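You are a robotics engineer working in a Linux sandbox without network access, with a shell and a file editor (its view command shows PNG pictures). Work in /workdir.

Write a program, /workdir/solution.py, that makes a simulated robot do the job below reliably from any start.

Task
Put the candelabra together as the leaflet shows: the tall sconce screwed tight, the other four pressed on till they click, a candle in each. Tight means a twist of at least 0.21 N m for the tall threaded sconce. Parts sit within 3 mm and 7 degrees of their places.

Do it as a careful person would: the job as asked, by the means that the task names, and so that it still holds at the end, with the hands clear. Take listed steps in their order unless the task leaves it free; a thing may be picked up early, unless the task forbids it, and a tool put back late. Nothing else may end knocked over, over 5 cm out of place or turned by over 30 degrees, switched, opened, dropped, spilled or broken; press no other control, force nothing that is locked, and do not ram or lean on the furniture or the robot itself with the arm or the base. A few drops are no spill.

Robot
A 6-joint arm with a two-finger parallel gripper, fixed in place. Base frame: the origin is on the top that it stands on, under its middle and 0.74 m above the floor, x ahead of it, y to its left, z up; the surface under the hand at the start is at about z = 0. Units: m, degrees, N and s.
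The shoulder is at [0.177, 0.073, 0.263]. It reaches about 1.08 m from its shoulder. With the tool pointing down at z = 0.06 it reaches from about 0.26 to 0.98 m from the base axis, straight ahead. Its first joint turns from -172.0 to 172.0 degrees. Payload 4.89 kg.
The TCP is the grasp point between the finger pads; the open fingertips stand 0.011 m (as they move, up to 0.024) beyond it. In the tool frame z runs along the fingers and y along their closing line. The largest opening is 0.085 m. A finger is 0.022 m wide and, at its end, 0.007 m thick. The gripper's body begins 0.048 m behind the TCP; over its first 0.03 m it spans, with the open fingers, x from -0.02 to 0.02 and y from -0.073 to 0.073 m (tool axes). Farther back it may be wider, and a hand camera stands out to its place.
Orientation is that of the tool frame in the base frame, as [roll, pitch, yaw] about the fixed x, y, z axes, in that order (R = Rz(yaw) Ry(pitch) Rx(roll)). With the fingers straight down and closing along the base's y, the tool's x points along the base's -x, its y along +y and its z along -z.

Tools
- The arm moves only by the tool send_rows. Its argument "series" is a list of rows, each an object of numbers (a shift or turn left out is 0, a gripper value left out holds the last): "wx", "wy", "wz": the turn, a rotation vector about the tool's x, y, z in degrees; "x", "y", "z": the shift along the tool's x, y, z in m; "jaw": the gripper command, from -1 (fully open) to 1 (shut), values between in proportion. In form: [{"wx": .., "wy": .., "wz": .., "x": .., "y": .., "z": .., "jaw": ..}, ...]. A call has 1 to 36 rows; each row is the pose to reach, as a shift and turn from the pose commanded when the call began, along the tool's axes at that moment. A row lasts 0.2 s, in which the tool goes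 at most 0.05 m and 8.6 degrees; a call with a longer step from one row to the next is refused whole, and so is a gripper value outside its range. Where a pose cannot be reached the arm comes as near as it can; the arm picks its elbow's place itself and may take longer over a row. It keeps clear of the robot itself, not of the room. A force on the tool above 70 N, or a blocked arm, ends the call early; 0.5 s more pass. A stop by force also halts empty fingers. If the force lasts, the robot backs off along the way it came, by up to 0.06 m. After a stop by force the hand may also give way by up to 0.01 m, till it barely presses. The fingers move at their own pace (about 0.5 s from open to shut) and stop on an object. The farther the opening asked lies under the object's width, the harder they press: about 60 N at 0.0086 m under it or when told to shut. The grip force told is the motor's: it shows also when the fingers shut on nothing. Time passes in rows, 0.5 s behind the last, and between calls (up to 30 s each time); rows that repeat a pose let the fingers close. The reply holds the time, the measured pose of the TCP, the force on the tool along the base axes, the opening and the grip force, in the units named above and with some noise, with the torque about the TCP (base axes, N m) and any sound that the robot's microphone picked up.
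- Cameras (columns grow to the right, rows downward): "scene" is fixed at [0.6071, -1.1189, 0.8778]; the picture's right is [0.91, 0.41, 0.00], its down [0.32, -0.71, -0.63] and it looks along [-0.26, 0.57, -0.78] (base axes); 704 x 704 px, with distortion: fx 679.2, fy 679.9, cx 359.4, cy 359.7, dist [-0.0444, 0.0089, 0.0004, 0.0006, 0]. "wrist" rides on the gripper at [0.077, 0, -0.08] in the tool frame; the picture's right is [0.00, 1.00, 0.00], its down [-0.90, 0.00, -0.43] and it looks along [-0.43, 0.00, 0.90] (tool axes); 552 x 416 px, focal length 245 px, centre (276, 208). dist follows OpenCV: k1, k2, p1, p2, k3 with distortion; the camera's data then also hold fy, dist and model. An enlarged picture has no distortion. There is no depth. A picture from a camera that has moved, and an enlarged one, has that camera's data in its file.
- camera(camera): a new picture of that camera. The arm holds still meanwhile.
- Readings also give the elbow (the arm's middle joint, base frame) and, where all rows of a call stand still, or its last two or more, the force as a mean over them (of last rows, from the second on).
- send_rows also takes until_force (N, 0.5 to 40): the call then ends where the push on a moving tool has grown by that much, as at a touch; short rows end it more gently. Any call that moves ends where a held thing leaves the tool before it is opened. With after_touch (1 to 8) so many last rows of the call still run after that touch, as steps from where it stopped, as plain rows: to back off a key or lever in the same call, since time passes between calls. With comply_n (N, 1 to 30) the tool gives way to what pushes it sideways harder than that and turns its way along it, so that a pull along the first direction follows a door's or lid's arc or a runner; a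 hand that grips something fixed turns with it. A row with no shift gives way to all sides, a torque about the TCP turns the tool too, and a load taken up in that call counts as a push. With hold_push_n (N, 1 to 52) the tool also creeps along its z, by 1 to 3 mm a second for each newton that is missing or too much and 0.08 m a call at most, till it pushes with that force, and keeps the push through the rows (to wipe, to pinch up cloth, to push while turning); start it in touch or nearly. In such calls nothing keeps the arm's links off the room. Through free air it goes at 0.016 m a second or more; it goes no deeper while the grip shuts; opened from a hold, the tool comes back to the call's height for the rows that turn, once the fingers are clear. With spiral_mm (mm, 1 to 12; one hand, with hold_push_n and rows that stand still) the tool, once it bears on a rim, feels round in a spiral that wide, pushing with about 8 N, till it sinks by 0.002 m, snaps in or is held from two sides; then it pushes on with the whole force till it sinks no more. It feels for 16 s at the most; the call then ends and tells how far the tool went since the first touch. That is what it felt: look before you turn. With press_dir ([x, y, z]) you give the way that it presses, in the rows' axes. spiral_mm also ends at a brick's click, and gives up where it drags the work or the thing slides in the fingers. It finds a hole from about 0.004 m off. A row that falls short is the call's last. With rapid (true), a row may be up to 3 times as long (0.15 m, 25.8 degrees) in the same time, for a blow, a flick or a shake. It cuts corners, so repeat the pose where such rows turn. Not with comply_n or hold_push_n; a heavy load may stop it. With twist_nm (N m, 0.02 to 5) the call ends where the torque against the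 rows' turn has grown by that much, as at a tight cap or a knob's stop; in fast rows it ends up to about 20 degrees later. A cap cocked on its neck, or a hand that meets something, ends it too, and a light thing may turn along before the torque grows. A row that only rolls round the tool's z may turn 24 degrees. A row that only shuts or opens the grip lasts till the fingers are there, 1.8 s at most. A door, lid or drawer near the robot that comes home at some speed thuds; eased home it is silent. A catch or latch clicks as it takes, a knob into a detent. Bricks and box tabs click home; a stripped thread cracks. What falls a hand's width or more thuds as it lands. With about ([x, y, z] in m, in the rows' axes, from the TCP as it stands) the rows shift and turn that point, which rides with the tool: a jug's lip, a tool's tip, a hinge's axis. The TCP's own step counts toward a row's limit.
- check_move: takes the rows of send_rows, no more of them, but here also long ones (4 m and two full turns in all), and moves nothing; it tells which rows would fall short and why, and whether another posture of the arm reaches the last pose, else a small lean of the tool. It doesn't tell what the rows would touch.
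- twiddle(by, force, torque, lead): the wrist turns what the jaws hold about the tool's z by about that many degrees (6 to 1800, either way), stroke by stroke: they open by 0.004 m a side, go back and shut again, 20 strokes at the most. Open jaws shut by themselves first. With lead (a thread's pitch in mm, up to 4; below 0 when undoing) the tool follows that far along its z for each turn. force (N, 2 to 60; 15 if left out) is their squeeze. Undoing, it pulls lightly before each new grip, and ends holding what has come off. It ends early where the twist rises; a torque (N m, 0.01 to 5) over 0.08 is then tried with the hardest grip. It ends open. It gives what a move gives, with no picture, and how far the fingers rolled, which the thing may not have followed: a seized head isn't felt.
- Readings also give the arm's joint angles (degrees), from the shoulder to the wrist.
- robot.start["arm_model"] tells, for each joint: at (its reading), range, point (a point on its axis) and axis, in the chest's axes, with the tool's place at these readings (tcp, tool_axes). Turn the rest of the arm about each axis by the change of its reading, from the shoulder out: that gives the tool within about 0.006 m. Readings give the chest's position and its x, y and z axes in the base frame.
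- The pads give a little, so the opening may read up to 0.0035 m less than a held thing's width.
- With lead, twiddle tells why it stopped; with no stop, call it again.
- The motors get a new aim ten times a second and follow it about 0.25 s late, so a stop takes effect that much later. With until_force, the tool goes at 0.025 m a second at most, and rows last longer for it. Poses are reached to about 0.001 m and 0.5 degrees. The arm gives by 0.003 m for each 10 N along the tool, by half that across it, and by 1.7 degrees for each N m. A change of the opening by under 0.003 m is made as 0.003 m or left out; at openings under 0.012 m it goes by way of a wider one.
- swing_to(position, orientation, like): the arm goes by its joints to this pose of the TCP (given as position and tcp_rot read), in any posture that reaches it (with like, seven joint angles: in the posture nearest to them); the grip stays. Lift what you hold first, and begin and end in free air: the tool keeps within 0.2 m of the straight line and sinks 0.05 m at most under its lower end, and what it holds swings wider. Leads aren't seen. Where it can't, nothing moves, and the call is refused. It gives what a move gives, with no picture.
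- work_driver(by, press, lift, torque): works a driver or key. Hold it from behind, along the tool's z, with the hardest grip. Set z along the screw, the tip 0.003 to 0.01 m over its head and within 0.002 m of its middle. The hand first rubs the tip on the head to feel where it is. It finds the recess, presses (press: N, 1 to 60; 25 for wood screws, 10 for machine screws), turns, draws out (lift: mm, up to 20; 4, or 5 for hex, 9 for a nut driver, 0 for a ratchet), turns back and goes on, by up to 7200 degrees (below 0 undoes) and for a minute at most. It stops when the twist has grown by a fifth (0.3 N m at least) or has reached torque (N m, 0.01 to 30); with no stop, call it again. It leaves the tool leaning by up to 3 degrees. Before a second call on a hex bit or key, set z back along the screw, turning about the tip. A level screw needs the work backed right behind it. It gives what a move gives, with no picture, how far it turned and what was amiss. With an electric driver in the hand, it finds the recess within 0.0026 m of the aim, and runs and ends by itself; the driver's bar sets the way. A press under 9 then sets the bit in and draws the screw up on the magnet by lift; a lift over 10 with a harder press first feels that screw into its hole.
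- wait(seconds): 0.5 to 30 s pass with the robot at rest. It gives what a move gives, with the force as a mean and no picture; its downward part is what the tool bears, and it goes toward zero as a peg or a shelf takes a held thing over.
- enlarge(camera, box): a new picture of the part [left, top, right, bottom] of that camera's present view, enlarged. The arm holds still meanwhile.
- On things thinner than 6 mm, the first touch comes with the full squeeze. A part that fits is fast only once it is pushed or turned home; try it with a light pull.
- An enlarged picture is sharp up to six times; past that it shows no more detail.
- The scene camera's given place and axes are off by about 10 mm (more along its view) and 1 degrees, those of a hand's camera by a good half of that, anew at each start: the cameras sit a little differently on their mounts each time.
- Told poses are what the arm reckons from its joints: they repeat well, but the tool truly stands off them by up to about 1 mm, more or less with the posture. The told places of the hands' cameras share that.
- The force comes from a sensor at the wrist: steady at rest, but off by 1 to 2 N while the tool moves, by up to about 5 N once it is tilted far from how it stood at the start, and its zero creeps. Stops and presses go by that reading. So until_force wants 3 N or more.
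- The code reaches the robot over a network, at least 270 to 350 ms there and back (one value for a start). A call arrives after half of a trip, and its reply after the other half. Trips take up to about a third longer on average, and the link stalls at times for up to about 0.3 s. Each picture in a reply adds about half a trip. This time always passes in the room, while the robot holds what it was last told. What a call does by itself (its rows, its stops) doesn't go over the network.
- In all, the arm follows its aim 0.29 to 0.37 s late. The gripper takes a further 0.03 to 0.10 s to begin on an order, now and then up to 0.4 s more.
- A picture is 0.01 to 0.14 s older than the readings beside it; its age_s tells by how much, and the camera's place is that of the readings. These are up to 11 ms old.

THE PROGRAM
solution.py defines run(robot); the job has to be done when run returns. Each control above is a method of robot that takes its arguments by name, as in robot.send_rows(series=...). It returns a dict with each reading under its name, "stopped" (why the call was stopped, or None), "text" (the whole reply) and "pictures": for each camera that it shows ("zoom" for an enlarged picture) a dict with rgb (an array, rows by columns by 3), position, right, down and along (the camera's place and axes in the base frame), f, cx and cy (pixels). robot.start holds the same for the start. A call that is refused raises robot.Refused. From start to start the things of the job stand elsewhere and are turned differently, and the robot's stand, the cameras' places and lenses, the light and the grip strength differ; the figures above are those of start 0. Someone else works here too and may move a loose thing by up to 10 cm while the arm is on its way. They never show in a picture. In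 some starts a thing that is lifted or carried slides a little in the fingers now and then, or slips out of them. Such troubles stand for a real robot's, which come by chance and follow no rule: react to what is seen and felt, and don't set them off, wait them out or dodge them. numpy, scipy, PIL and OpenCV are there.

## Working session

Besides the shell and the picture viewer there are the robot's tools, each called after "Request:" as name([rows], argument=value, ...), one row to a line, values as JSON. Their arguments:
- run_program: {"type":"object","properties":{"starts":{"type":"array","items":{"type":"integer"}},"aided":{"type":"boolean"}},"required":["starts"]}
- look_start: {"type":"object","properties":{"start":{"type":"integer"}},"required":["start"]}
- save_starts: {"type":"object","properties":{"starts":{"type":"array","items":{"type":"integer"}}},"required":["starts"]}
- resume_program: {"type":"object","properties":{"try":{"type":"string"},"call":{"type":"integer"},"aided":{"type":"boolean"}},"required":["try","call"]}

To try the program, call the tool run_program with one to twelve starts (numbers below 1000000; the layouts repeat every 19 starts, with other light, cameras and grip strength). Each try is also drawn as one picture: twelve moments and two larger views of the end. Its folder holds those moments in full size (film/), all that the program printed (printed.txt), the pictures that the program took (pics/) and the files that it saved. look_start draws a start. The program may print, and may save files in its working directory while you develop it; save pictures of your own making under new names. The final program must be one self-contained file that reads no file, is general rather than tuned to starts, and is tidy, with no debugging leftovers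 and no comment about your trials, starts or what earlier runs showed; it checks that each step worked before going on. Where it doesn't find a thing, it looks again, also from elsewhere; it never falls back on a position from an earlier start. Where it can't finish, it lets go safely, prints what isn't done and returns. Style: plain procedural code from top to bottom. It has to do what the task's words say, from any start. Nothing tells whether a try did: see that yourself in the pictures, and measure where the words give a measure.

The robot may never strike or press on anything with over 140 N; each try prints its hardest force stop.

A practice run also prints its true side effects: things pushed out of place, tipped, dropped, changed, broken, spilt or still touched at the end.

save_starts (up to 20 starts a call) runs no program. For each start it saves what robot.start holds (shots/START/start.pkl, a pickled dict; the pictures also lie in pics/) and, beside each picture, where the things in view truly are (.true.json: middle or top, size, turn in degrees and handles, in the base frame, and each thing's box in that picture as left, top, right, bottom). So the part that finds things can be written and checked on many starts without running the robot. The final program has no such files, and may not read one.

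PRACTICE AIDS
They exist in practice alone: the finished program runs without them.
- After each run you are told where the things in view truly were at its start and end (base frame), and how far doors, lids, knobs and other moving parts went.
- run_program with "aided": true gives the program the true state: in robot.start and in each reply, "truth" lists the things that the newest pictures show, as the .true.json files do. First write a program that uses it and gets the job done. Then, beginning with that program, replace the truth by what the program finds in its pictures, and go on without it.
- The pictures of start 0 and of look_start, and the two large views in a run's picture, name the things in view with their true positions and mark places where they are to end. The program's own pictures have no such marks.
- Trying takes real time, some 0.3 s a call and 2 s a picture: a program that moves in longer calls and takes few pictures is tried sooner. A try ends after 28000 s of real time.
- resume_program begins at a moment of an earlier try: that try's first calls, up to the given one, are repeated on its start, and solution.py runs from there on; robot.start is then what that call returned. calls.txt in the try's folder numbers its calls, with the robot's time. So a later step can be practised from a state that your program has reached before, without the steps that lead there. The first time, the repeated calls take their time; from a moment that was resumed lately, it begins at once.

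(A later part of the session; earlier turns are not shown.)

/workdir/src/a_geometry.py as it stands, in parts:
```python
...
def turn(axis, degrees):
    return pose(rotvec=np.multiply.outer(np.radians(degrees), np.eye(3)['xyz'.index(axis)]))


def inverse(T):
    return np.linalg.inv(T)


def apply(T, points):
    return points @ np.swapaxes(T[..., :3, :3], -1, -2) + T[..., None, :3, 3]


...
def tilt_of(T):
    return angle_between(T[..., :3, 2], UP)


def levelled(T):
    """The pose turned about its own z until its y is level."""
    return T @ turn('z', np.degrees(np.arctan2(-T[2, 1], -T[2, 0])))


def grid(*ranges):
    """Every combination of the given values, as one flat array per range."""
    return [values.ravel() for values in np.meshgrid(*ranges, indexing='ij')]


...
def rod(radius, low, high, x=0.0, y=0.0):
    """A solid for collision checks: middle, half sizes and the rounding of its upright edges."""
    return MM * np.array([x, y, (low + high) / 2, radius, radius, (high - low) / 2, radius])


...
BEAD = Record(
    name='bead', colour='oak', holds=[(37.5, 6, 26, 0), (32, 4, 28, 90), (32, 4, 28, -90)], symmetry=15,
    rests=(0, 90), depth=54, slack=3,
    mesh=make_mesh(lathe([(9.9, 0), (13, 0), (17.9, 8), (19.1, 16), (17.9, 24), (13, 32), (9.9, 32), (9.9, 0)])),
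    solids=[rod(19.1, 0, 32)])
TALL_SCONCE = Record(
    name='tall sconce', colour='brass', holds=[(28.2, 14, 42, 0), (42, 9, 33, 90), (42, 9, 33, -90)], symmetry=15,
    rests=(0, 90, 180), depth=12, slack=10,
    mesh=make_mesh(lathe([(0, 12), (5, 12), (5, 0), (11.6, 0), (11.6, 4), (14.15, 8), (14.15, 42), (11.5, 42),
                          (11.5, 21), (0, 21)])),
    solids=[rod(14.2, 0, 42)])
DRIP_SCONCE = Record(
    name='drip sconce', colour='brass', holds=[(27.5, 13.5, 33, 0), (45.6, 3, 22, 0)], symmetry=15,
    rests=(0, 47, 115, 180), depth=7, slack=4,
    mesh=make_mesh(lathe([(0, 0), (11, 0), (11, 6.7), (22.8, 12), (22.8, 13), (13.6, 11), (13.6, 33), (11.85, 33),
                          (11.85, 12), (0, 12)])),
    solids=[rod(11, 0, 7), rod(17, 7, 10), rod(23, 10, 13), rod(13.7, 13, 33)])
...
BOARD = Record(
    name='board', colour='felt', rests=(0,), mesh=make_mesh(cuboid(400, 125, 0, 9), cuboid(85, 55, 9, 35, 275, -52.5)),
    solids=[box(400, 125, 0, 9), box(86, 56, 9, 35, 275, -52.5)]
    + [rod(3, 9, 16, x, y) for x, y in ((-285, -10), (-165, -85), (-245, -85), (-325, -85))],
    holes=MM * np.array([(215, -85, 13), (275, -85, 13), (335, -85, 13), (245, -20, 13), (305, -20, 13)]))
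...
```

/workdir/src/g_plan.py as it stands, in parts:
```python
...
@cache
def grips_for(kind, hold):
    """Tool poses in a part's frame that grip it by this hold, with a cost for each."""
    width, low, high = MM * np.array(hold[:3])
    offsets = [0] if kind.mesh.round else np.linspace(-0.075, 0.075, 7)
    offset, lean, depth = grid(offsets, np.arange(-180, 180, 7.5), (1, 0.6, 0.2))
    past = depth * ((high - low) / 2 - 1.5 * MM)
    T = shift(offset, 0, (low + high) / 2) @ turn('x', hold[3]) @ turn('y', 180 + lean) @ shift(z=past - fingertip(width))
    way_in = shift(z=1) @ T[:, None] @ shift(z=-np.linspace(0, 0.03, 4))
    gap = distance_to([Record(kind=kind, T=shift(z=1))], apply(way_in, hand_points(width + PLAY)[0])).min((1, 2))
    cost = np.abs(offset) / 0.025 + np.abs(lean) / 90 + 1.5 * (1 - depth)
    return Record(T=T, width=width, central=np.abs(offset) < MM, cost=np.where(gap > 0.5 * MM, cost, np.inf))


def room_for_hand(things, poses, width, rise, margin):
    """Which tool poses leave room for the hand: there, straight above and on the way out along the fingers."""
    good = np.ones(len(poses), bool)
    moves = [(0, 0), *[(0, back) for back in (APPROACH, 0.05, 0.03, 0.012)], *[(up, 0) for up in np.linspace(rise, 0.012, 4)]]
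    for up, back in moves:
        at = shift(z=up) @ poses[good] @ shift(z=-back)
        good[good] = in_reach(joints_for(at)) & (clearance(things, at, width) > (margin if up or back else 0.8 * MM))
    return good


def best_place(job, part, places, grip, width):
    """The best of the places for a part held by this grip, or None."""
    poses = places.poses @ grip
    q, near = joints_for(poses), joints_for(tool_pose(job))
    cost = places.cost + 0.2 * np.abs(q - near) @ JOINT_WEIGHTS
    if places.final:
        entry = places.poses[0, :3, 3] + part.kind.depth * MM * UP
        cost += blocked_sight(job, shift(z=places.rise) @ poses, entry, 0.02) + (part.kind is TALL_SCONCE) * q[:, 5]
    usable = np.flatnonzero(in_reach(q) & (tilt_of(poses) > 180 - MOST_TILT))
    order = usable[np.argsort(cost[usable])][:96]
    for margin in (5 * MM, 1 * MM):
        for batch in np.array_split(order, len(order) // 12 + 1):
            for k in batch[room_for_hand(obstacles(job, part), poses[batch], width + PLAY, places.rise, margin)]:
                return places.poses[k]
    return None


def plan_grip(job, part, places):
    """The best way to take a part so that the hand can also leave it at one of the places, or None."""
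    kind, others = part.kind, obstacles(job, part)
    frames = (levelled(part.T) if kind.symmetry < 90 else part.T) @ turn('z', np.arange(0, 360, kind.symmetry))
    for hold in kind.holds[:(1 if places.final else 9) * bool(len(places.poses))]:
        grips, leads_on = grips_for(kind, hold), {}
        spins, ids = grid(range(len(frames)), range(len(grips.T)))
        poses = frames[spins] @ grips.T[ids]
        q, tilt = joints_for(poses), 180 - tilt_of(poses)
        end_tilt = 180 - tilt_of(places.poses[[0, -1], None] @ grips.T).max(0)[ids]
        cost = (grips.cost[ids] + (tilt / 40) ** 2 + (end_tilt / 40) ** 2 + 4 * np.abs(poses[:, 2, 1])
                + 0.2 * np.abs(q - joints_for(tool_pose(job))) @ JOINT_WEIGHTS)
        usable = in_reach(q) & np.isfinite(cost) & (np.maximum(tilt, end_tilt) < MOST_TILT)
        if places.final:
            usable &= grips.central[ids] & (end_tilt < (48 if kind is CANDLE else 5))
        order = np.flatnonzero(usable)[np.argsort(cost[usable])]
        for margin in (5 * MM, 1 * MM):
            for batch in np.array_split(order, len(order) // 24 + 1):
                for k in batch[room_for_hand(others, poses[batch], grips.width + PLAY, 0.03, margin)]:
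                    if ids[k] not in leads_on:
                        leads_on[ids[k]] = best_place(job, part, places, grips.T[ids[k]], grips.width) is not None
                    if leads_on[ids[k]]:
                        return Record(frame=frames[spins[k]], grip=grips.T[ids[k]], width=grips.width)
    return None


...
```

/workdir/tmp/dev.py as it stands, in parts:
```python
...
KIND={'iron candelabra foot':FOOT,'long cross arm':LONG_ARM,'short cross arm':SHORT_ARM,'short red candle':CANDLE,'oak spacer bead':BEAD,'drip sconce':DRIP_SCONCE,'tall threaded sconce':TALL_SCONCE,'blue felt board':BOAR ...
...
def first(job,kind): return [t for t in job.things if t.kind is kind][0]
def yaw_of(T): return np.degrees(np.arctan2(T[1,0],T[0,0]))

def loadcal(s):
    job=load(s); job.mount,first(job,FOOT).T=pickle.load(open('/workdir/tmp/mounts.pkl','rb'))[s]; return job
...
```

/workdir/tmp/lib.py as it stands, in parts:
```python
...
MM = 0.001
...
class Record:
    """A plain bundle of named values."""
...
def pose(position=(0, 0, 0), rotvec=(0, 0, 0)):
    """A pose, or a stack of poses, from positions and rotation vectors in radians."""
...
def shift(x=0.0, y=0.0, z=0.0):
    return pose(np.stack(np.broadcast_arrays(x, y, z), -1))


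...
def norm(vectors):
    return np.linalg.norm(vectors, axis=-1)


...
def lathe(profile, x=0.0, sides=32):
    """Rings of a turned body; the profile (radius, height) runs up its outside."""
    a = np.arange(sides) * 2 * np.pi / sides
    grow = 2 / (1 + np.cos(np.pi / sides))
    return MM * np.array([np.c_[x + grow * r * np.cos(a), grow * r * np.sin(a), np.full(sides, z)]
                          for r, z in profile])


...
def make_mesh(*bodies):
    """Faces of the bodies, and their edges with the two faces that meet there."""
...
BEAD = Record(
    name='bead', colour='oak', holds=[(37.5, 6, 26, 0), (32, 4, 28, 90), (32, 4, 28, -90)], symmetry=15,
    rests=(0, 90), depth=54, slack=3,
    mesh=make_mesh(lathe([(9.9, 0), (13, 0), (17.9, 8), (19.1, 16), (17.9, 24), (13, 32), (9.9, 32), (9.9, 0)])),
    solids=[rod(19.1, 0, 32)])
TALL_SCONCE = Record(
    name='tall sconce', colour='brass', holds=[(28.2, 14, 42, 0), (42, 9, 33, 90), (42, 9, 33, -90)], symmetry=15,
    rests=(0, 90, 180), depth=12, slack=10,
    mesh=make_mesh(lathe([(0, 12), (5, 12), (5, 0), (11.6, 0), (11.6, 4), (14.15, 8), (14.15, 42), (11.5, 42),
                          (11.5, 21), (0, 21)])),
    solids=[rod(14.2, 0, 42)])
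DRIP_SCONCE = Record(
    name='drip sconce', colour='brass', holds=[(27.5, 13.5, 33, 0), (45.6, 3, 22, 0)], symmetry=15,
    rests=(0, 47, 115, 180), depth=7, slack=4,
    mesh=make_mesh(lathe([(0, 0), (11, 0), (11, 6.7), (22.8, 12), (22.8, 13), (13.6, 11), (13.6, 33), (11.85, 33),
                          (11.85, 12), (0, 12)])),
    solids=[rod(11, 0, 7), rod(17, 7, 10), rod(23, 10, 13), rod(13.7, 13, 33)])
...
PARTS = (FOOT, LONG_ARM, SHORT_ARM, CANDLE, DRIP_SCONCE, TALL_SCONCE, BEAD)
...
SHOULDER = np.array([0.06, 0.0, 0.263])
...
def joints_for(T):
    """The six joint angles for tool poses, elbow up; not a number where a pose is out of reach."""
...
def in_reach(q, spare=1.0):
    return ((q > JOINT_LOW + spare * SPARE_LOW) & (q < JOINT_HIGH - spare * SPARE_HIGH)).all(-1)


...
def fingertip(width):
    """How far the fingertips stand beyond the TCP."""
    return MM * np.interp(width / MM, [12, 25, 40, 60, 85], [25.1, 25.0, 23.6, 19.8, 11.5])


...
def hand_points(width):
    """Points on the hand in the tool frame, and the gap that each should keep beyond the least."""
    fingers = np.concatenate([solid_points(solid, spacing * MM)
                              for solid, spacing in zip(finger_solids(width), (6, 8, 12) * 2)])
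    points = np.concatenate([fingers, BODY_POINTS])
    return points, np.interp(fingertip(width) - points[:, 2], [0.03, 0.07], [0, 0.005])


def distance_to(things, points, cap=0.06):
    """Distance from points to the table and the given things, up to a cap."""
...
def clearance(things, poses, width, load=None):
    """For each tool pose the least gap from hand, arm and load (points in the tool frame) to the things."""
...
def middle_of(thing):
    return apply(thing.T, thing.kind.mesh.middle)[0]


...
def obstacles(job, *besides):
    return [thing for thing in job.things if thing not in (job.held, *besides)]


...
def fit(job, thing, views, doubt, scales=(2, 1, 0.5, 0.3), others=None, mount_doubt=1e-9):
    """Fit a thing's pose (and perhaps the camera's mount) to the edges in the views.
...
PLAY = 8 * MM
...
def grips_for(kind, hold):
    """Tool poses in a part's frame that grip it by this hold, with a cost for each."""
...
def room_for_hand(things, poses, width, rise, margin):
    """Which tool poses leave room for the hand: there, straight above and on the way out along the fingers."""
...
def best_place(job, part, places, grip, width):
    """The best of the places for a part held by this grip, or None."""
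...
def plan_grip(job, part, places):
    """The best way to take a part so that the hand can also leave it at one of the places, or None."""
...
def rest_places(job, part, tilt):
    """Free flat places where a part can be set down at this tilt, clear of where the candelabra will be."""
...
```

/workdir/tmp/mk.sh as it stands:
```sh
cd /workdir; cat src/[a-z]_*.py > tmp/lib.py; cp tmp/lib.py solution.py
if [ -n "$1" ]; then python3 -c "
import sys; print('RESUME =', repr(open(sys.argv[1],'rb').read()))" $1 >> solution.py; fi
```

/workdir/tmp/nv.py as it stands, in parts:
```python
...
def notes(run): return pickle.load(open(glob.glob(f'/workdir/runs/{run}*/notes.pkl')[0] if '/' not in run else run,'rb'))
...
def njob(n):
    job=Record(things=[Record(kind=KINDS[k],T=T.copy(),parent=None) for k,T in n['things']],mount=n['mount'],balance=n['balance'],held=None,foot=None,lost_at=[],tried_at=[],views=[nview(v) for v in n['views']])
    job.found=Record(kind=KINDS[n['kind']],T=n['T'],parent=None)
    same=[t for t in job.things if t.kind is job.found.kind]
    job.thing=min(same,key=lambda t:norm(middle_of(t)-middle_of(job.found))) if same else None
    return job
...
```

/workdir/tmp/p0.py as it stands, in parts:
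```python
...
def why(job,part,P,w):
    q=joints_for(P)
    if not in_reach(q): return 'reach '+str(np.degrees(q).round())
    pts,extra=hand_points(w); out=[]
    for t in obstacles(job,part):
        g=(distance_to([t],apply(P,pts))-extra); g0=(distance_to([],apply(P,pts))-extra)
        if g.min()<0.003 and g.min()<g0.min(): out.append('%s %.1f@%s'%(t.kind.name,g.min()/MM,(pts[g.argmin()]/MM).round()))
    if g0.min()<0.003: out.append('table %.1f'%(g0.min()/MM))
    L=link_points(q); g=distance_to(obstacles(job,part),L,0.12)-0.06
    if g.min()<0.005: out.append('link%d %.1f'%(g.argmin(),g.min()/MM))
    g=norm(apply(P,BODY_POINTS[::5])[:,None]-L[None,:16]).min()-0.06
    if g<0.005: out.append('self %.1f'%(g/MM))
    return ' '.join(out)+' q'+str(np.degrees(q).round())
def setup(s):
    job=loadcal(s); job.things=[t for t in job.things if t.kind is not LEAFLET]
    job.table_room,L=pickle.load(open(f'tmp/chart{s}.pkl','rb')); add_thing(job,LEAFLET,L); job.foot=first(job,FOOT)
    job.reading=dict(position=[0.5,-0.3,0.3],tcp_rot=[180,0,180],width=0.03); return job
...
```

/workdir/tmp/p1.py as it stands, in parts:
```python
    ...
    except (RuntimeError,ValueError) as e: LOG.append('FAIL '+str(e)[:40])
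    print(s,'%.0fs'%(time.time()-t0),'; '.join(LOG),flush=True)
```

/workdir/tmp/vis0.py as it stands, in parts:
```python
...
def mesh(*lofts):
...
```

View /workdir/tmp/g.png

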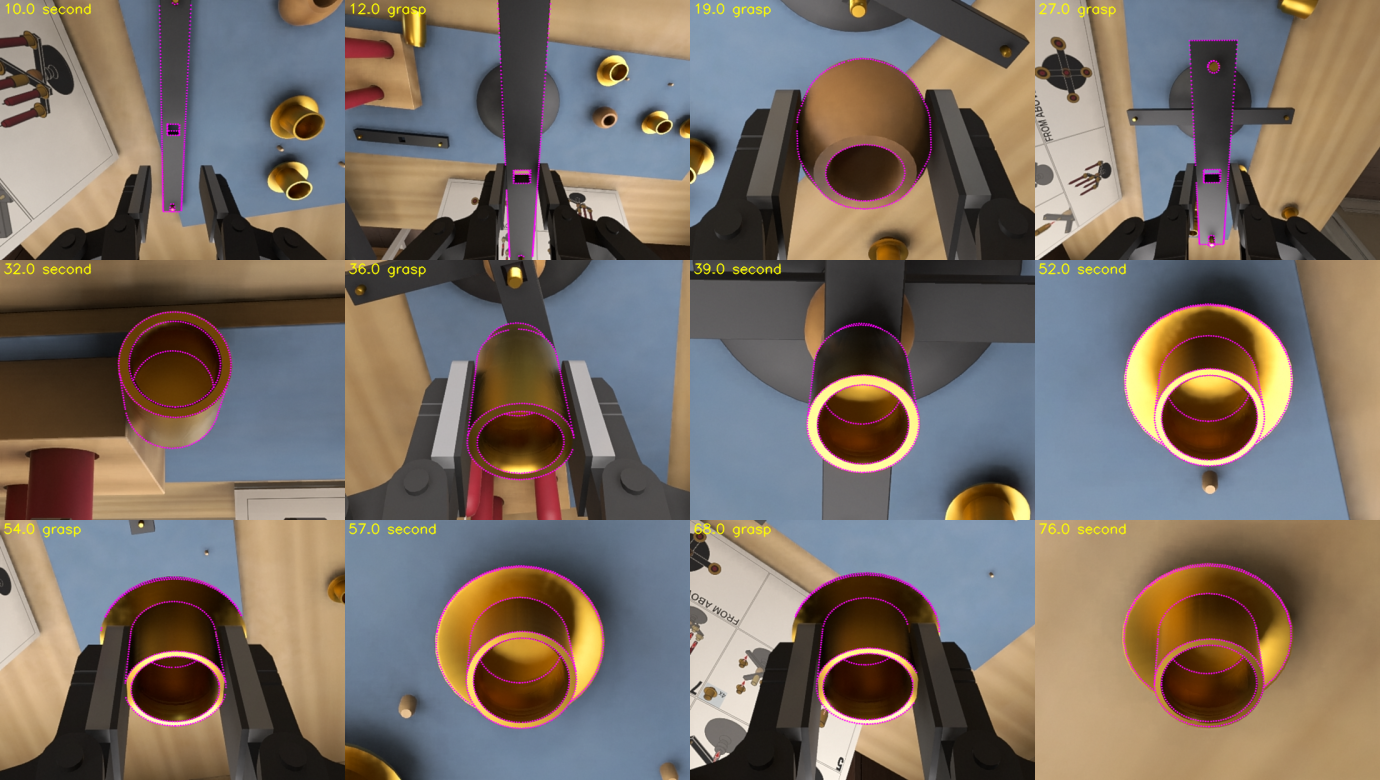

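```bash
cd /workdir && awk '$1>=784 && $1<=792' runs/022_start8/trace.txt | cut -c1-260; cat > tmp/b1.py <<'EOF'
from nv import *
N=notes(sys.argv[1])
for k,n in enumerate(N):
    if n['tag'] in ('second','grasp','locate') and n['kind']!='foot':
        job=njob(n); kind=job.found.kind
        ts=[t for t in n['truth'] if KIND.get(t['name']) is kind]
        if not ts: continue
        t=min(ts,key=lambda t:norm(np.array(t['centre'])-middle_of(job.found)))
        out=[]
        for v in job.views:
            f=fit(job,job.found,[v],(5,5,3,3),(1,0.5,0.3),[o for o in job.things if o is not job.thing])
            eye=(v.told@job.mount)[:3,3]; ray=t['centre']-eye; d=norm(ray); e=middle_of(f)-t['centre']
            out.append('d%.0f along %5.1f (%4.1f%%) across %.1f m%.2f'%(d/MM,e@ray/d/MM,100*(e@ray)/d/d,norm(np.cross(e,ray/d))/MM,f.match))
        if f.match>0.4: print(k,n['tag'][:3],kind.name[:5],' | '.join(out))
EOF
python3 tmp/b1.py 022_start8 | sort -k3,3 -s
```

```text
 785 1939.1 send n15   -> p[ 217.  -762.5   77. ] r[-180.     0.    15.2] f[ 1.8 -1.   1.4] t[0.17, 0.29, 0.03] w26.8 g53  
 786 1940.6 send n3   -> p[ 217.7 -761.    77.1] r[-179.9   -0.4   15.3] f[ 1.9 -1.4  1. ] t[0.22, 0.28, 0.04] w26.8 g54  
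 787 1942.2 send n3   -> p[ 217.8 -760.9   76.6] r[-179.8   -0.4   15.3] f[ 1.9 -1.4  1.1] t[0.22, 0.29, 0.04] w26.8 g54  
 788 1944.0 send n11 {'until_force': 4}  -> p[ 218.6 -761.6   66.4] r[179.5  -0.2  15.3] f[ 1.5 -0.6  2.2] t[0.14, 0.26, 0.03] w0.0 g44  stopped in row 4: the held thing left the tool; the commanded pose is 
 789 1945.3 send n1  jaw0.81 -> p[ 218.6 -761.7   66.9] r[179.5  -0.1  15.3] f[ 1.1 -1.1  2.8] t[0.23, 0.28, 0.02] w8.1 g0  
 790 1950.1 send n19 {'until_force': 10}  -> p[ 218.4 -761.7  141.4] r[179.5  -0.2  15.3] f[ 1.7 -1.   1.5] t[0.17, 0.26, 0.02] w8.1 g0  
 791 1954.1 send n14   -> p[ 374.2 -518.3  470.4] r[179.8   0.   20. ] f[ 1.4 -1.5  1.2] t[0.24, 0.22, 0.01] w8.1 g0  
16 loc bead d183 along  -4.4 (-2.4%) across 0.6 m0.69 | d183 along  -4.1 (-2.3%) across 0.5 m0.70
17 sec bead d181 along  -4.2 (-2.3%) across 0.9 m0.71
19 gra bead d119 along  -3.0 (-2.5%) across 0.8 m0.75
22 sec bead d181 along  -4.5 (-2.5%) across 0.7 m0.78
51 loc drip  d182 along  -1.5 (-0.8%) across 0.2 m0.78 | d181 along  -1.8 (-1.0%) across 0.5 m0.79
52 sec drip  d186 along  -2.1 (-1.1%) across 0.5 m0.78
54 gra drip  d125 along  -2.2 (-1.8%) across 0.6 m0.77
56 loc drip  d182 along  -2.2 (-1.2%) across 0.5 m0.79 | d184 along  -2.4 (-1.3%) across 0.4 m0.83
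57 sec drip  d187 along  -1.9 (-1.0%) across 0.5 m0.81
59 loc drip  d184 along  -2.6 (-1.4%) across 0.5 m0.78 | d185 along  -1.7 (-0.9%) across 0.3 m0.80
60 sec drip  d187 along  -1.9 (-1.0%) across 0.5 m0.78
62 gra drip  d125 along  -1.9 (-1.6%) across 0.5 m0.73
64 loc drip  d183 along  -2.2 (-1.2%) across 1.2 m0.75 | d181 along  -1.7 (-0.9%) across 0.5 m0.75
65 loc drip  d183 along  -2.0 (-1.1%) across 0.9 m0.79 | d181 along  -2.4 (-1.3%) across 0.8 m0.79
66 sec drip  d185 along  -2.5 (-1.3%) across 0.8 m0.78
68 gra drip  d125 along  -3.0 (-2.4%) across 0.9 m0.75
70 loc drip  d182 along  -1.8 (-1.0%) across 1.0 m0.77 | d182 along  -2.5 (-1.3%) across 0.4 m0.73
71 sec drip  d188 along  -2.1 (-1.1%) across 0.2 m0.73
73 gra drip  d126 along  -2.6 (-2.1%) across 1.0 m0.74
75 loc drip  d181 along  -1.6 (-0.9%) across 1.5 m0.77 | d179 along  -0.5 (-0.3%) across 1.1 m0.77
76 sec drip  d183 along  -0.8 (-0.5%) across 1.0 m0.78
77 loc drip  d182 along  -1.5 (-0.8%) across 1.1 m0.74 | d182 along  -1.1 (-0.6%) across 1.2 m0.78
78 sec drip  d184 along  -1.1 (-0.6%) across 1.3 m0.78
80 gra drip  d124 along  -2.5 (-2.0%) across 1.2 m0.78
82 loc drip  d183 along  -2.0 (-1.1%) across 0.8 m0.82 | d182 along  -2.0 (-1.1%) across 0.6 m0.78
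83 sec drip  d186 along  -1.8 (-1.0%) across 0.4 m0.79
85 gra drip  d125 along  -2.5 (-2.0%) across 0.4 m0.78
9 loc long  d364 along  -0.9 (-0.3%) across 1.4 m0.87 | d367 along  -1.0 (-0.3%) across 0.7 m0.85
10 sec long  d185 along  -2.3 (-1.2%) across 1.0 m0.63
12 gra long  d123 along  -1.1 (-0.9%) across 1.1 m0.78
14 sec long  d185 along   0.1 ( 0.1%) across 0.8 m0.71
4 loc short d271 along  -1.3 (-0.5%) across 0.3 m0.85 | d271 along   1.3 ( 0.5%) across 0.6 m0.69
6 loc short d273 along   0.6 ( 0.2%) across 0.8 m0.68 | d273 along  -1.3 (-0.5%) across 0.2 m0.85
8 loc short d275 along  -0.2 (-0.1%) across 0.7 m0.81 | d274 along   1.0 ( 0.3%) across 0.5 m0.73
24 loc short d274 along   0.7 ( 0.2%) across 0.7 m0.76 | d275 along  -0.2 (-0.1%) across 0.9 m0.81
25 sec short d185 along  -0.3 (-0.2%) across 0.8 m0.64
27 gra short d122 along  -1.4 (-1.2%) across 0.6 m0.70
29 sec short d185 along   1.1 ( 0.6%) across 1.0 m0.61
31 loc tall  d184 along  -2.8 (-1.5%) across 0.9 m0.78 | d183 along  -4.4 (-2.4%) across 0.7 m0.81
32 sec tall  d189 along  -6.2 (-3.3%) across 0.9 m0.77
33 loc tall  d183 along  -5.7 (-3.1%) across 0.4 m0.75 | d182 along  -5.4 (-3.0%) across 0.3 m0.72
34 sec tall  d184 along  -5.1 (-2.8%) across 0.5 m0.69
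36 gra tall  d122 along  -4.1 (-3.3%) across 1.0 m0.75
39 sec tall  d187 along  -5.7 (-3.0%) across 0.8 m0.82
41 loc tall  d187 along  -5.5 (-2.9%) across 1.0 m0.83 | d187 along  -5.8 (-3.1%) across 0.6 m0.76
44 loc tall  d184 along  -5.4 (-2.9%) across 0.7 m0.77 | d183 along  -5.2 (-2.9%) across 0.6 m0.83
45 sec tall  d184 along  -5.1 (-2.8%) across 0.8 m0.82
47 sec tall  d184 along  -5.1 (-2.8%) across 0.8 m0.82
49 loc tall  d186 along  -5.5 (-2.9%) across 0.9 m0.84 | d185 along  -5.2 (-2.8%) across 0.5 m0.74
```

```bash
cd /workdir && cat > tmp/g3.py <<'EOF'
from nv import *
import copy
N=notes('022_start8')
def mk(kind,prof): k=copy.copy(kind); k.mesh=make_mesh(lathe(prof)); return k
P={'tall':(TALL_SCONCE,dict(R=14.15,r=11.5,b=11.6,h1=4,h2=8,H=42,fl=21),lambda p:[(0,12),(5,12),(5,0),(p['b'],0),(p['b'],p['h1']),(p['R'],p['h2']),(p['R'],p['H']),(p['r'],p['H']),(p['r'],p['fl']),(0,p['fl'])]),
 'bead':(BEAD,dict(r=9.9,a=13,b=17.9,c=19.1,H=32),lambda p:[(p['r'],0),(p['a'],0),(p['b'],p['H']/4),(p['c'],p['H']/2),(p['b'],p['H']*.75),(p['a'],p['H']),(p['r'],p['H']),(p['r'],0)]),
 'drip':(DRIP_SCONCE,dict(R=13.6,r=11.85,P=22.8,ph=13,j=11,H=33,fl=12),lambda p:[(0,0),(11,0),(11,6.7),(p['P'],p['ph']-1),(p['P'],p['ph']),(p['R'],p['j']),(p['R'],p['H']),(p['r'],p['H']),(p['r'],p['fl']),(0,p['fl'])])}
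kind,p,prof=P[sys.argv[1]]
cases=[]
for k,n in enumerate(N[:53] if kind is not DRIP_SCONCE else N[:61]):
    if n['tag'] in ('second','locate') and n['kind']==kind.name:
        job=njob(n); t=min([t for t in n['truth'] if KIND.get(t['name']) is kind],key=lambda t:norm(np.array(t['centre'])-middle_of(job.found)))
        T=job.found.T
        if t['tilt']<10:
            base=min([0,9,9+66,9+108],key=lambda z:abs(z*MM+kind.mesh.middle[2]-t['centre'][2]))
            T=shift(*t['centre'][:2],(base+0.6)*MM)
        else: T=pose(np.r_[t['centre'][:2],0.0241]-middle_of(job.found))@T
        cases.append((job,T,[o for o in job.things if o is not job.thing and o.kind in PARTS and norm(middle_of(o)-t['centre'])<0.1]))
def score(p):
    k=mk(kind,prof(p)); return np.mean([fit(job,Record(kind=k,T=T),job.views,(1,0.01,0.05,1),(1,0.5,0.25,0.15),o).match for job,T,o in cases])
best=score(p); print(len(cases),best)
for step in (0.4,0.4,0.2,0.1):
    for key in p:
        for s in (step,-step):
            moved=False
            while True:
                q=dict(p); q[key]=round(q[key]+s*(3 if key in('h1','h2','fl','j') else 1),2); v=score(q)
                if v>best+0.0005: best,p,moved=v,q,True
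                else: break
            if moved: break
    print(round(best,3),p,flush=True)
EOF
(python3 tmp/g3.py tall > tmp/o1.txt &  python3 tmp/g3.py bead; python3 tmp/g3.py drip; wait; cat tmp/o1.txt)
```

```text
3 0.3225290026191429
0.442 {'r': 9.5, 'a': 13, 'b': 18.7, 'c': 19.5, 'H': 32.4}
0.523 {'r': 9.9, 'a': 13.8, 'b': 18.7, 'c': 19.1, 'H': 32.8}
0.531 {'r': 9.9, 'a': 13.8, 'b': 18.7, 'c': 19.3, 'H': 32.6}
0.535 {'r': 9.9, 'a': 13.9, 'b': 18.7, 'c': 19.2, 'H': 32.6}
6 0.43808706133787473
0.627 {'R': 13.6, 'r': 11.85, 'P': 23.2, 'ph': 13, 'j': 11, 'H': 33, 'fl': 9.6}
0.627 {'R': 13.6, 'r': 11.85, 'P': 23.2, 'ph': 13, 'j': 11, 'H': 33, 'fl': 9.6}
0.653 {'R': 13.6, 'r': 12.05, 'P': 23.2, 'ph': 13.2, 'j': 11, 'H': 32.8, 'fl': 9.6}
0.672 {'R': 13.7, 'r': 12.05, 'P': 23.2, 'ph': 13.0, 'j': 11, 'H': 32.7, 'fl': 9.6}
10 0.3468583922340166
0.63 {'R': 14.55, 'r': 11.9, 'b': 12.0, 'h1': 4, 'h2': 8, 'H': 42.4, 'fl': 18.6}
0.63 {'R': 14.55, 'r': 11.9, 'b': 12.0, 'h1': 4, 'h2': 8, 'H': 42.4, 'fl': 18.6}
0.635 {'R': 14.55, 'r': 11.9, 'b': 12.0, 'h1': 4, 'h2': 8.6, 'H': 42.4, 'fl': 18.6}
0.648 {'R': 14.55, 'r': 12.0, 'b': 11.9, 'h1': 3.7, 'h2': 8.3, 'H': 42.3, 'fl': 18.6}
```

```bash
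cd /workdir && python3 - <<'EOF'
import re
p='src/a_geometry.py'; s=open(p).read()
s=s.replace("lathe([(9.9, 0), (13, 0), (17.9, 8), (19.1, 16), (17.9, 24), (13, 32), (9.9, 32), (9.9, 0)])","lathe([(9.9, 0), (13.9, 0), (18.7, 8), (19.4, 16), (18.7, 24), (13.9, 32), (9.9, 32), (9.9, 0)])").replace("rod(19.1, 0, 32)","rod(19.4, 0, 32)").replace("(37.5, 6, 26, 0)","(38, 6, 26, 0)")
s=s.replace("""(5, 0), (11.6, 0), (11.6, 4), (14.15, 8), (14.15, 42), (11.5, 42),
                          (11.5, 21), (0, 21)]""","""(5, 0), (12, 0), (12, 4), (14.5, 8.3), (14.5, 42), (11.9, 42),
                          (11.9, 18.5), (0, 18.5)]""").replace("rod(14.2, 0, 42)","rod(14.5, 0, 42)").replace("(28.2, 14, 42, 0)","(28.8, 14, 42, 0)")
s=s.replace("""(22.8, 12), (22.8, 13), (13.6, 11), (13.6, 33), (11.85, 33),
                          (11.85, 12), (0, 12)]""","""(23.1, 12), (23.1, 13), (13.7, 11), (13.7, 33), (12, 33),
                          (12, 10), (0, 10)]""").replace("(45.6, 3, 22, 0)","(46, 3, 22, 0)")
open(p,'w').write(s)
EOF
sh tmp/mk.sh
cat > tmp/p2.py <<'EOF'
from p0 import *
from collections import Counter
for s in map(int,sys.argv[1:]):
    job=setup(s); p=first(job,TALL_SCONCE); B=first(job,BOARD); oth=obstacles(job,p)
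    print(s,middle_of(p)*1000,yaw_of(p.T),'board',apply(inverse(B.T),middle_of(p))*1000,'axis in board',(inverse(B.T)@p.T)[:3,2],'board yaw',yaw_of(B.T),'base in board',apply(inverse(B.T),SHOULDER)*1000)
    frames=levelled(p.T)@turn('z',np.arange(0,360,15))
    for hold in p.kind.holds:
        g=grips_for(p.kind,hold); sp,ids=grid(range(24),range(len(g.T))); P=frames[sp]@g.T[ids]
        ok=np.isfinite(g.cost[ids])&(tilt_of(P)>118); P,sp,ids=P[ok],sp[ok],ids[ok]
        pts,extra=hand_points(g.width+PLAY)
        hand=np.array([(distance_to(oth,apply(T,pts))-extra).min() for T in P])
        q=joints_for(P); r=in_reach(q); c=clearance(oth,P,g.width+PLAY)
        full=room_for_hand(oth,P,g.width+PLAY,0.03,MM)
        print('  ',hold,len(P),'hand ok',(hand>0.0008).sum(),'+reach',((hand>0.0008)&r).sum(),'clear',((c>0.0008)&r).sum(),'full',full.sum())
        sel=np.flatnonzero((hand>0.0008))
        for k in sel[np.argsort(-hand[sel]-r[sel])][:5]: print('      z',P[k][:3,2].round(2),'x',P[k][:3,0].round(2),'hand %.1f'%(hand[k]/MM),why(job,p,P[k],g.width+PLAY))
EOF
sed -i 's/g=distance_to(obstacles(job,part),L,0.12)-0.06/g=distance_to(obstacles(job,part),L,0.12)-LINK_RADII/' tmp/p0.py; cd tmp; cd ..; python3 tmp/p2.py 13 15 17
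```

```text
13 [ 213. -165.   24.] -55.0 board [[285.  32.  24.]] axis in board [-0.82 -0.57  0.  ] board yaw 89.99999999999999 base in board [[450. 185. 263.]]
   (28.8, 14, 42, 0) 702 hand ok 0 +reach 0 clear 0 full 0
   (42, 9, 33, 90) 1224 hand ok 0 +reach 0 clear 0 full 0
   (42, 9, 33, -90) 1224 hand ok 0 +reach 0 clear 0 full 0
15 [780. 395.  24.] 23.000000000000004 board [[280.94  22.74  24.  ]] axis in board [ 0.93 -0.37  0.  ] board yaw 45.00000000000001 base in board [[-507.48  252.55  263.  ]]
   (28.8, 14, 42, 0) 702 hand ok 0 +reach 0 clear 0 full 0
   (42, 9, 33, 90) 1224 hand ok 0 +reach 0 clear 0 full 0
   (42, 9, 33, -90) 1224 hand ok 24 +reach 24 clear 0 full 0
      z [ 0.34 -0.8  -0.5 ] x [ 0.2  -0.46  0.87] hand 1.5 board 1.5@[ 11. -32.  22.] link22 -15.2 self -10.4 q[ 35.  77.  38.  95. 148. -67.]
      z [ 0.34 -0.8  -0.5 ] x [ 0.2  -0.46  0.87] hand 1.5 board 1.5@[ 11. -32.  22.] link22 -15.2 self -10.4 q[ 35.  77.  38.  95. 148. -67.]
      z [ 0.34 -0.8  -0.5 ] x [ 0.2  -0.46  0.87] hand 1.5 board 1.5@[ 11. -32.  22.] link22 -15.2 self -10.4 q[ 35.  77.  38.  95. 148. -67.]
      z [ 0.34 -0.8  -0.5 ] x [ 0.2  -0.46  0.87] hand 1.5 board 1.5@[ 11. -32.  22.] link22 -15.2 self -10.4 q[ 35.  77.  38.  95. 148. -67.]
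      z [ 0.34 -0.8  -0.5 ] x [ 0.2  -0.46  0.87] hand 1.5 board 1.5@[ 11. -32.  22.] link22 -15.2 self -10.4 q[ 35.  77.  38.  95. 148. -67.]
17 [ 216. -236.   24.] -27.0 board [[314.  29.  24.]] axis in board [-0.45 -0.89  0.  ] board yaw 89.99999999999999 base in board [[550. 185. 263.]]
   (28.8, 14, 42, 0) 702 hand ok 0 +reach 0 clear 0 full 0
   (42, 9, 33, 90) 1224 hand ok 0 +reach 0 clear 0 full 0
   (42, 9, 33, -90) 1224 hand ok 0 +reach 0 clear 0 full 0
```

```bash
cd /workdir && python3 - <<'EOF'
p='src/g_plan.py'; s=open(p).read()
a=s.index("@cache\ndef grips_for"); b=s.index("def room_for_hand")
s=s[:a]+'''@cache
def grips_for(kind, hold):
    """Tool poses in a part's frame that grip it by this hold, with a cost for each."""
    width, low, high = MM * np.array(hold[:3])
    offsets = MM * np.array([0, -7, 7, -14, 14] if kind.mesh.round else [0, -25, 25, -50, 50, -75, 75])
    offset, lean, depth = grid(offsets, np.arange(-180, 180, 7.5), (1, 0.6, 0.2))
    aside, along = (offset, 0) if kind.mesh.round else (0, offset)
    pad = turn('y', 180 + lean) @ shift(aside, 0, depth * ((high - low) / 2 - 1.5 * MM))
    T = shift(along, 0, (low + high) / 2) @ turn('x', hold[3]) @ pad @ shift(z=-fingertip(width))
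    way_in = shift(z=1) @ T[:, None] @ shift(z=-np.linspace(0, 0.03, 4))
    gap = distance_to([Record(kind=kind, T=shift(z=1))], apply(way_in, hand_points(width + PLAY)[0])).min((1, 2))
    sound = (gap > 0.5 * MM) & (np.abs(aside * np.cos(np.radians(lean))) < 7.5 * MM) & ((np.abs(aside) < 8 * MM) | (hold[3] == 0))
    cost = np.abs(along) / 0.025 + np.abs(aside) / 0.005 + np.abs(lean) / 90 + 1.5 * (1 - depth)
    return Record(T=T[sound], width=width, central=offset[sound] == 0, cost=cost[sound])


'''+s[b:]
s=s.replace('''        usable = in_reach(q) & np.isfinite(cost) & (np''','''        usable = in_reach(q) & (np''')
s=s.replace('''        for margin in (5 * MM, 1 * MM):
            for batch in np.array_split(order, len(order) // 24 + 1):
                for k in batch[room_for_hand(others, poses[batch], grips.width + PLAY, 0.03, margin)]:''','''        for play, margin in ((PLAY, 5 * MM), (PLAY, 1 * MM), (PLAY / 2, 1 * MM)):
            for batch in np.array_split(order, len(order) // 24 + 1):
                for k in batch[room_for_hand(others, poses[batch], grips.width + play, 0.03, margin)]:''')
s=s.replace("width=grips.width)\n    return None","width=grips.width, play=play)\n    return None")
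open(p,'w').write(s)
EOF
sh tmp/mk.sh; sed -i 's/job.reading\[.width.\]=plan.width+PLAY/job.reading["width"]=plan.width+plan.play/; s/return .t%.0f l%.0f w%.0f.%(180-tilt_of(start),180-tilt_of(plan.grip),plan.width\/MM)/return "t%.0f l%.0f w%.0f+%.0f"%(180-tilt_of(start),180-tilt_of(plan.grip),plan.width\/MM,plan.play\/MM)/' tmp/p1.py
python3 - <<'EOF'
p='/workdir/tmp/p1.py'; s=open(p).read()
s=s.replace("for s in map(int,sys.argv[1:]):\n    job=loadcal(s);","for s in map(int,sys.argv[1:]):\n    flip,s=divmod(s,100); job=loadcal(s)\n    if flip: p=first(job,TALL_SCONCE); p.T=p.T@shift(z=0.042)@turn('x',180)\n   ")
s=s.replace("print(s,'%.0fs'","print(s+100*flip,'%.0fs'")
open(p,'w').write(s)
EOF
(python3 tmp/p1.py 13 15 17 3 2 12 > tmp/o1.txt & python3 tmp/p1.py 113 115 117 103 102 112; wait; cat tmp/o1.txt)
```

```text
113 25s foot stays; short aside(t15 l15 w24+8 ->0 3.0s); FAIL no grip tall sconce
115 15s foot moves 124 to [720. 100.   0.]; t0 l0 w12+8; foot stays; long  aside(t7 l7 w24+8 ->0 1.2s); tall  aside(t33 l75 w29+8 ->90 3.0s); tall  aside(t37 l52 w29+8 ->0 0.3s); drip  aside(t8 l8 w28+8 ->0 0.4s); candl t7 l7 w21+8
117 32s foot stays; tall  aside(t15 l90 w29+8 ->90 1.2s); tall  aside(t0 l90 w29+8 ->90 7.4s); tall  aside(t0 l90 w29+8 ->90 7.0s); tall  aside(t0 l90 w29+8 ->90 6.9s); tall  aside(t0 l90 w29+8 ->90 7.2s); tall  t0 l90 w29+8; FAIL matmul: Input operand 1 does not have en
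no leaflet truth 3
103 9s foot moves 64 to [ 460. -540.    0.]; t4 l0 w12+8; foot stays; tall  aside(t33 l60 w29+8 ->0 1.1s); drip  aside(t8 l7 w28+8 ->0 0.6s)
no leaflet truth 2
102 9s foot moves 30 to [640. 180.   9.]; t0 l0 w12+8; foot stays; tall  aside(t30 l60 w29+8 ->0 0.6s); candl t7 l7 w21+8
112 12s foot moves 187 to [ 500. -500.    0.]; t0 l0 w12+8; foot stays; long  aside(t8 l7 w24+8 ->0 1.1s); short aside(t0 l0 w24+8 ->0 0.6s); tall  aside(t38 l52 w29+8 ->0 1.0s); drip  aside(t22 l22 w28+8 ->0 0.7s)
13 25s foot stays; short aside(t15 l15 w24+8 ->0 2.7s); FAIL no grip tall sconce
15 25s foot moves 124 to [720. 100.   0.]; t0 l0 w12+8; foot stays; long  aside(t7 l7 w24+8 ->0 1.2s); tall  aside(t45 l90 w42+8 ->90 7.8s); tall  aside(t37 l52 w29+8 ->0 0.5s); NOROUTE aside; drip  aside(t8 l8 w28+8 ->0 0.6s); candl t7 l7 w21+8
17 12s foot stays; tall  aside(t15 l90 w29+8 ->90 2.9s); tall  aside(t45 l45 w29+8 ->0 0.5s); drip  aside(t8 l7 w28+8 ->0 0.7s)
no leaflet truth 3
3 32s foot moves 64 to [ 460. -540.    0.]; t4 l0 w12+8; foot stays; tall  aside(t0 l90 w29+8 ->90 3.3s); tall  aside(t0 l90 w29+8 ->90 6.8s); tall  aside(t0 l90 w29+8 ->90 6.9s); tall  aside(t0 l90 w29+8 ->90 5.6s); tall  aside(t0 l90 w29+8 ->90 6.7s); tall  t0 l90 w29+8; FAIL matmul: Input operand 1 does not have en
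no leaflet truth 2
2 19s foot moves 30 to [640. 180.   9.]; t0 l0 w12+8; foot stays; tall  aside(t8 l82 w29+8 ->90 6.7s); tall  aside(t37 l52 w29+8 ->0 0.6s); NOROUTE aside; candl t7 l7 w21+8
12 18s foot moves 187 to [ 500. -500.    0.]; t0 l0 w12+8; foot stays; long  aside(t8 l7 w24+8 ->0 0.9s); short aside(t0 l0 w24+8 ->0 0.6s); tall  aside(t7 l97 w29+8 ->90 2.8s); tall  aside(t0 l90 w29+8 ->90 2.2s); tall  aside(t0 l90 w29+8 ->90 2.9s); tall  aside(t0 l90 w29+8 ->90 3.5s); tall  aside(t0 l90 w29+8 ->90 2.9s); tall  t0 l90 w29+8; FAIL matmul: Input operand 1 does not have en
```

```bash
cd /workdir && cat > tmp/p3.py <<'EOF'
from p0 import *
job=setup(int(sys.argv[1])); p=first(job,TALL_SCONCE)
job.foot.T=shift(0.46,-0.54,0)
job.reading['width']=0.03
for it in range(2):
    for tilt in (0,90):
        pl=rest_places(job,p,tilt); plan=plan_grip(job,p,pl); print('tilt',tilt,len(pl.poses),plan and 180-tilt_of(plan.grip))
        if plan: break
    place=best_place(job,p,pl,plan.grip,plan.width); p.T=place; print('place',middle_of(p),p.T[:3,2])
    g=grips_for(p.kind,p.kind.holds[0])
    for k in np.flatnonzero(g.central):
        for spin in (0,180):
            P=levelled(p.T)@turn('z',spin)@g.T[k]
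            if 28<180-tilt_of(P)<62 and 180-tilt_of(g.T[k])<62 and g.cost[k]%1<2:
                print('  ',round(180-tilt_of(P)),'cam',P[2,0].round(2),[why(job,p,P@shift(z=-b),0.036) for b in (0,0.075)],room_for_hand(obstacles(job,p),P[None],0.036,0.03,MM), best_place(job,p,rest_places(job,p,0),g.T[k],0.0288) is not None)
    break
EOF
python3 tmp/p3.py 3 | cut -c1-250
```

```text
no leaflet truth 3
tilt 0 6975 59.999999999999986
place [ 0.48 -0.28  0.02] [0. 0. 1.]
   60 cam -0.87 ['table -14.9 q[ -70.   43.  108.  103.   49. -149.]', ' q[ -75.   41.  102.   92.   52. -154.]'] [False] False
   60 cam -0.87 ['table -14.9 q[-24.  48. 116. 154. 149. 102.]', ' q[-17.  42. 112. 133. 148. 115.]'] [False] False
   60 cam -0.87 ['table -12.4 q[ -71.   43.  107.  102.   49. -150.]', ' q[ -75.   41.  101.   91.   53. -154.]'] [False] False
   60 cam -0.87 ['table -12.4 q[-23.  47. 116. 152. 149. 103.]', ' q[-17.  41. 112. 131. 147. 115.]'] [False] False
   60 cam -0.87 ['table -9.9 q[ -71.   43.  107.  101.   49. -150.]', ' q[ -76.   41.  101.   91.   53. -154.]'] [False] False
   60 cam -0.87 ['table -9.9 q[-23.  47. 116. 151. 149. 104.]', ' q[-16.  41. 112. 130. 147. 116.]'] [False] False
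   52 cam -0.79 ['table 2.1 q[ -69.   40.  111.  112.   52. -143.]', ' q[ -73.   36.  106.  100.   55. -147.]'] [ True] True
   52 cam -0.79 ['table 2.1 q[-26.  44. 118. 157. 142.  97.]', ' q[-20.  38. 115. 139. 141. 107.]'] [ True] True
   52 cam -0.79 [' q[ -69.   40.  111.  111.   52. -143.]', ' q[ -74.   36.  105.  100.   55. -148.]'] [ True] True
   52 cam -0.79 [' q[-26.  44. 118. 156. 142.  97.]', ' q[-19.  37. 115. 138. 141. 108.]'] [ True] True
   52 cam -0.79 [' q[ -69.   39.  111.  110.   52. -144.]', ' q[ -74.   36.  105.   99.   55. -148.]'] [ True] True
   52 cam -0.79 [' q[-25.  43. 118. 155. 142.  98.]', ' q[-19.  37. 114. 137. 141. 108.]'] [ True] True
   45 cam -0.71 [' q[ -67.   37.  114.  120.   56. -137.]', ' q[ -71.   32.  109.  108.   58. -141.]'] [ True] True
   45 cam -0.71 [' q[-28.  41. 120. 160. 135.  92.]', ' q[-23.  34. 117. 144. 135. 100.]'] [ True] True
   45 cam -0.71 [' q[ -67.   37.  114.  119.   56. -137.]', ' q[ -72.   32.  109.  107.   58. -141.]'] [ True] True
   45 cam -0.71 [' q[-28.  41. 120. 159. 135.  93.]', ' q[-22.  33. 117. 143. 134. 101.]'] [ True] True
   45 cam -0.71 [' q[ -68.   36.  114.  119.   56. -137.]', ' q[ -72.   32.  109.  107.   58. -142.]'] [ True] True
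   45 cam -0.71 [' q[-28.  40. 120. 158. 135.  93.]', ' q[-22.  33. 117. 141. 134. 102.]'] [ True] True
   38 cam -0.61 [' q[ -65.   34.  117.  128.   60. -131.]', ' q[ -69.   28.  113.  115.   62. -135.]'] [ True] True
   38 cam -0.61 [' q[-31.  38. 121. 161. 127.  88.]', ' q[-26.  30. 119. 146. 127.  95.]'] [ True] True
   38 cam -0.61 [' q[ -65.   34.  117.  127.   60. -131.]', ' q[ -69.   28.  112.  115.   62. -136.]'] [ True] True
   38 cam -0.61 [' q[-31.  38. 121. 160. 127.  89.]', ' q[-26.  30. 119. 145. 127.  95.]'] [ True] True
   38 cam -0.61 [' q[ -65.   34.  116.  126.   60. -132.]', ' q[ -69.   28.  112.  114.   62. -136.]'] [ True] True
   38 cam -0.61 [' q[-31.  37. 121. 159. 127.  89.]', ' q[-25.  29. 119. 144. 127.  96.]'] [ True] True
   30 cam -0.5 [' q[ -62.   32.  119.  134.   65. -126.]', ' q[ -66.   25.  115.  122.   66. -130.]'] [ True] True
   30 cam -0.5 [' q[-34.  36. 122. 161. 120.  85.]', ' q[-30.  27. 121. 147. 120.  90.]'] [ True] True
   30 cam -0.5 [' q[ -62.   32.  119.  133.   65. -126.]', ' q[ -66.   25.  115.  121.   66. -130.]'] [ True] True
   30 cam -0.5 [' q[-34.  35. 122. 160. 120.  85.]', ' q[-30.  26. 120. 146. 120.  90.]'] [ True] True
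   30 cam -0.5 [' q[ -63.   31.  119.  133.   65. -127.]', ' q[ -66.   24.  115.  120.   66. -130.]'] [ True] True
   30 cam -0.5 [' q[-34.  35. 122. 159. 120.  86.]', ' q[-30.  26. 120. 145. 120.  90.]'] [ True] True
   30 cam 0.5 [' q[-34.  36. 122. 161. 120. -95.]', ' q[-30.  27. 121. 147. 120. -90.]'] [ True] True
   30 cam 0.5 [' q[-62.  32. 119. 134.  65.  54.]', ' q[-66.  25. 115. 122.  66.  50.]'] [ True] True
   30 cam 0.5 [' q[-34.  35. 122. 160. 120. -95.]', ' q[-30.  26. 120. 146. 120. -90.]'] [ True] True
   30 cam 0.5 [' q[-62.  32. 119. 133.  65.  54.]', ' q[-66.  25. 115. 121.  66.  50.]'] [ True] True
   30 cam 0.5 [' q[-34.  35. 122. 159. 120. -94.]', ' q[-30.  26. 120. 145. 120. -90.]'] [ True] True
   30 cam 0.5 [' q[-63.  31. 119. 133.  65.  53.]', ' q[-66.  24. 115. 120.  66.  50.]'] [ True] True
   38 cam 0.61 [' q[-31.  38. 121. 161. 127. -92.]', ' q[-26.  30. 119. 146. 127. -85.]'] [ True] True
   38 cam 0.61 [' q[-65.  34. 117. 128.  60.  49.]', ' q[-69.  28. 113. 115.  62.  45.]'] [ True] True
   38 cam 0.61 [' q[-31.  38. 121. 160. 127. -91.]', ' q[-26.  30. 119. 145. 127. -85.]'] [ True] True
   38 cam 0.61 [' q[-65.  34. 117. 127.  60.  49.]', ' q[-69.  28. 112. 115.  62.  44.]'] [ True] True
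   38 cam 0.61 [' q[-31.  37. 121. 159. 127. -91.]', ' q[-25.  29. 119. 144. 127. -84.]'] [ True] True
   38 cam 0.61 [' q[-65.  34. 116. 126.  60.  48.]', ' q[-69.  28. 112. 114.  62.  44.]'] [ True] True
   45 cam 0.71 [' q[-28.  41. 120. 160. 135. -88.]', ' q[-23.  34. 117. 144. 135. -80.]'] [ True] True
   45 cam 0.71 [' q[-67.  37. 114. 120.  56.  43.]', ' q[-71.  32. 109. 108.  58.  39.]'] [ True] True
   45 cam 0.71 [' q[-28.  41. 120. 159. 135. -87.]', ' q[-22.  33. 117. 143. 134. -79.]'] [ True] True
   45 cam 0.71 [' q[-67.  37. 114. 119.  56.  43.]', ' q[-72.  32. 109. 107.  58.  39.]'] [ True] True
   45 cam 0.71 [' q[-28.  40. 120. 158. 135. -87.]', ' q[-22.  33. 117. 141. 134. -78.]'] [ True] True
   45 cam 0.71 [' q[-68.  36. 114. 119.  56.  43.]', ' q[-72.  32. 109. 107.  58.  38.]'] [ True] True
   52 cam 0.79 [' q[-26.  44. 118. 157. 142. -83.]', 'self -0.1 q[-20.  38. 115. 139. 141. -73.]'] [False] True
   52 cam 0.79 [' q[-69.  40. 111. 112.  52.  37.]', ' q[-73.  36. 106. 100.  55.  33.]'] [ True] True
   52 cam 0.79 [' q[-26.  44. 118. 156. 142. -83.]', 'self -1.0 q[-19.  37. 115. 138. 141. -72.]'] [False] True
   52 cam 0.79 [' q[-69.  40. 111. 111.  52.  37.]', ' q[-74.  36. 105. 100.  55.  32.]'] [ True] True
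   52 cam 0.79 [' q[-25.  43. 118. 155. 142. -82.]', 'self -1.9 q[-19.  37. 114. 137. 141. -72.]'] [False] True
   52 cam 0.79 [' q[-69.  39. 111. 110.  52.  36.]', ' q[-74.  36. 105.  99.  55.  32.]'] [ True] True
   60 cam 0.87 [' q[-24.  48. 116. 154. 149. -78.]', 'self -13.0 q[-17.  42. 112. 133. 148. -65.]'] [False] True
   60 cam 0.87 [' q[-70.  43. 108. 103.  49.  31.]', ' q[-75.  41. 102.  92.  52.  26.]'] [ True] True
   60 cam 0.87 [' q[-23.  47. 116. 152. 149. -77.]', 'self -14.1 q[-17.  41. 112. 131. 147. -65.]'] [False] True
   60 cam 0.87 [' q[-71.  43. 107. 102.  49.  30.]', ' q[-75.  41. 101.  91.  53.  26.]'] [ True] True
   60 cam 0.87 [' q[-23.  47. 116. 151. 149. -76.]', 'self -15.2 q[-16.  41. 112. 130. 147. -64.]'] [False] True
   60 cam 0.87 [' q[-71.  43. 107. 101.  49.  30.]', ' q[-76.  41. 101.  91.  53.  26.]'] [ True] True
```

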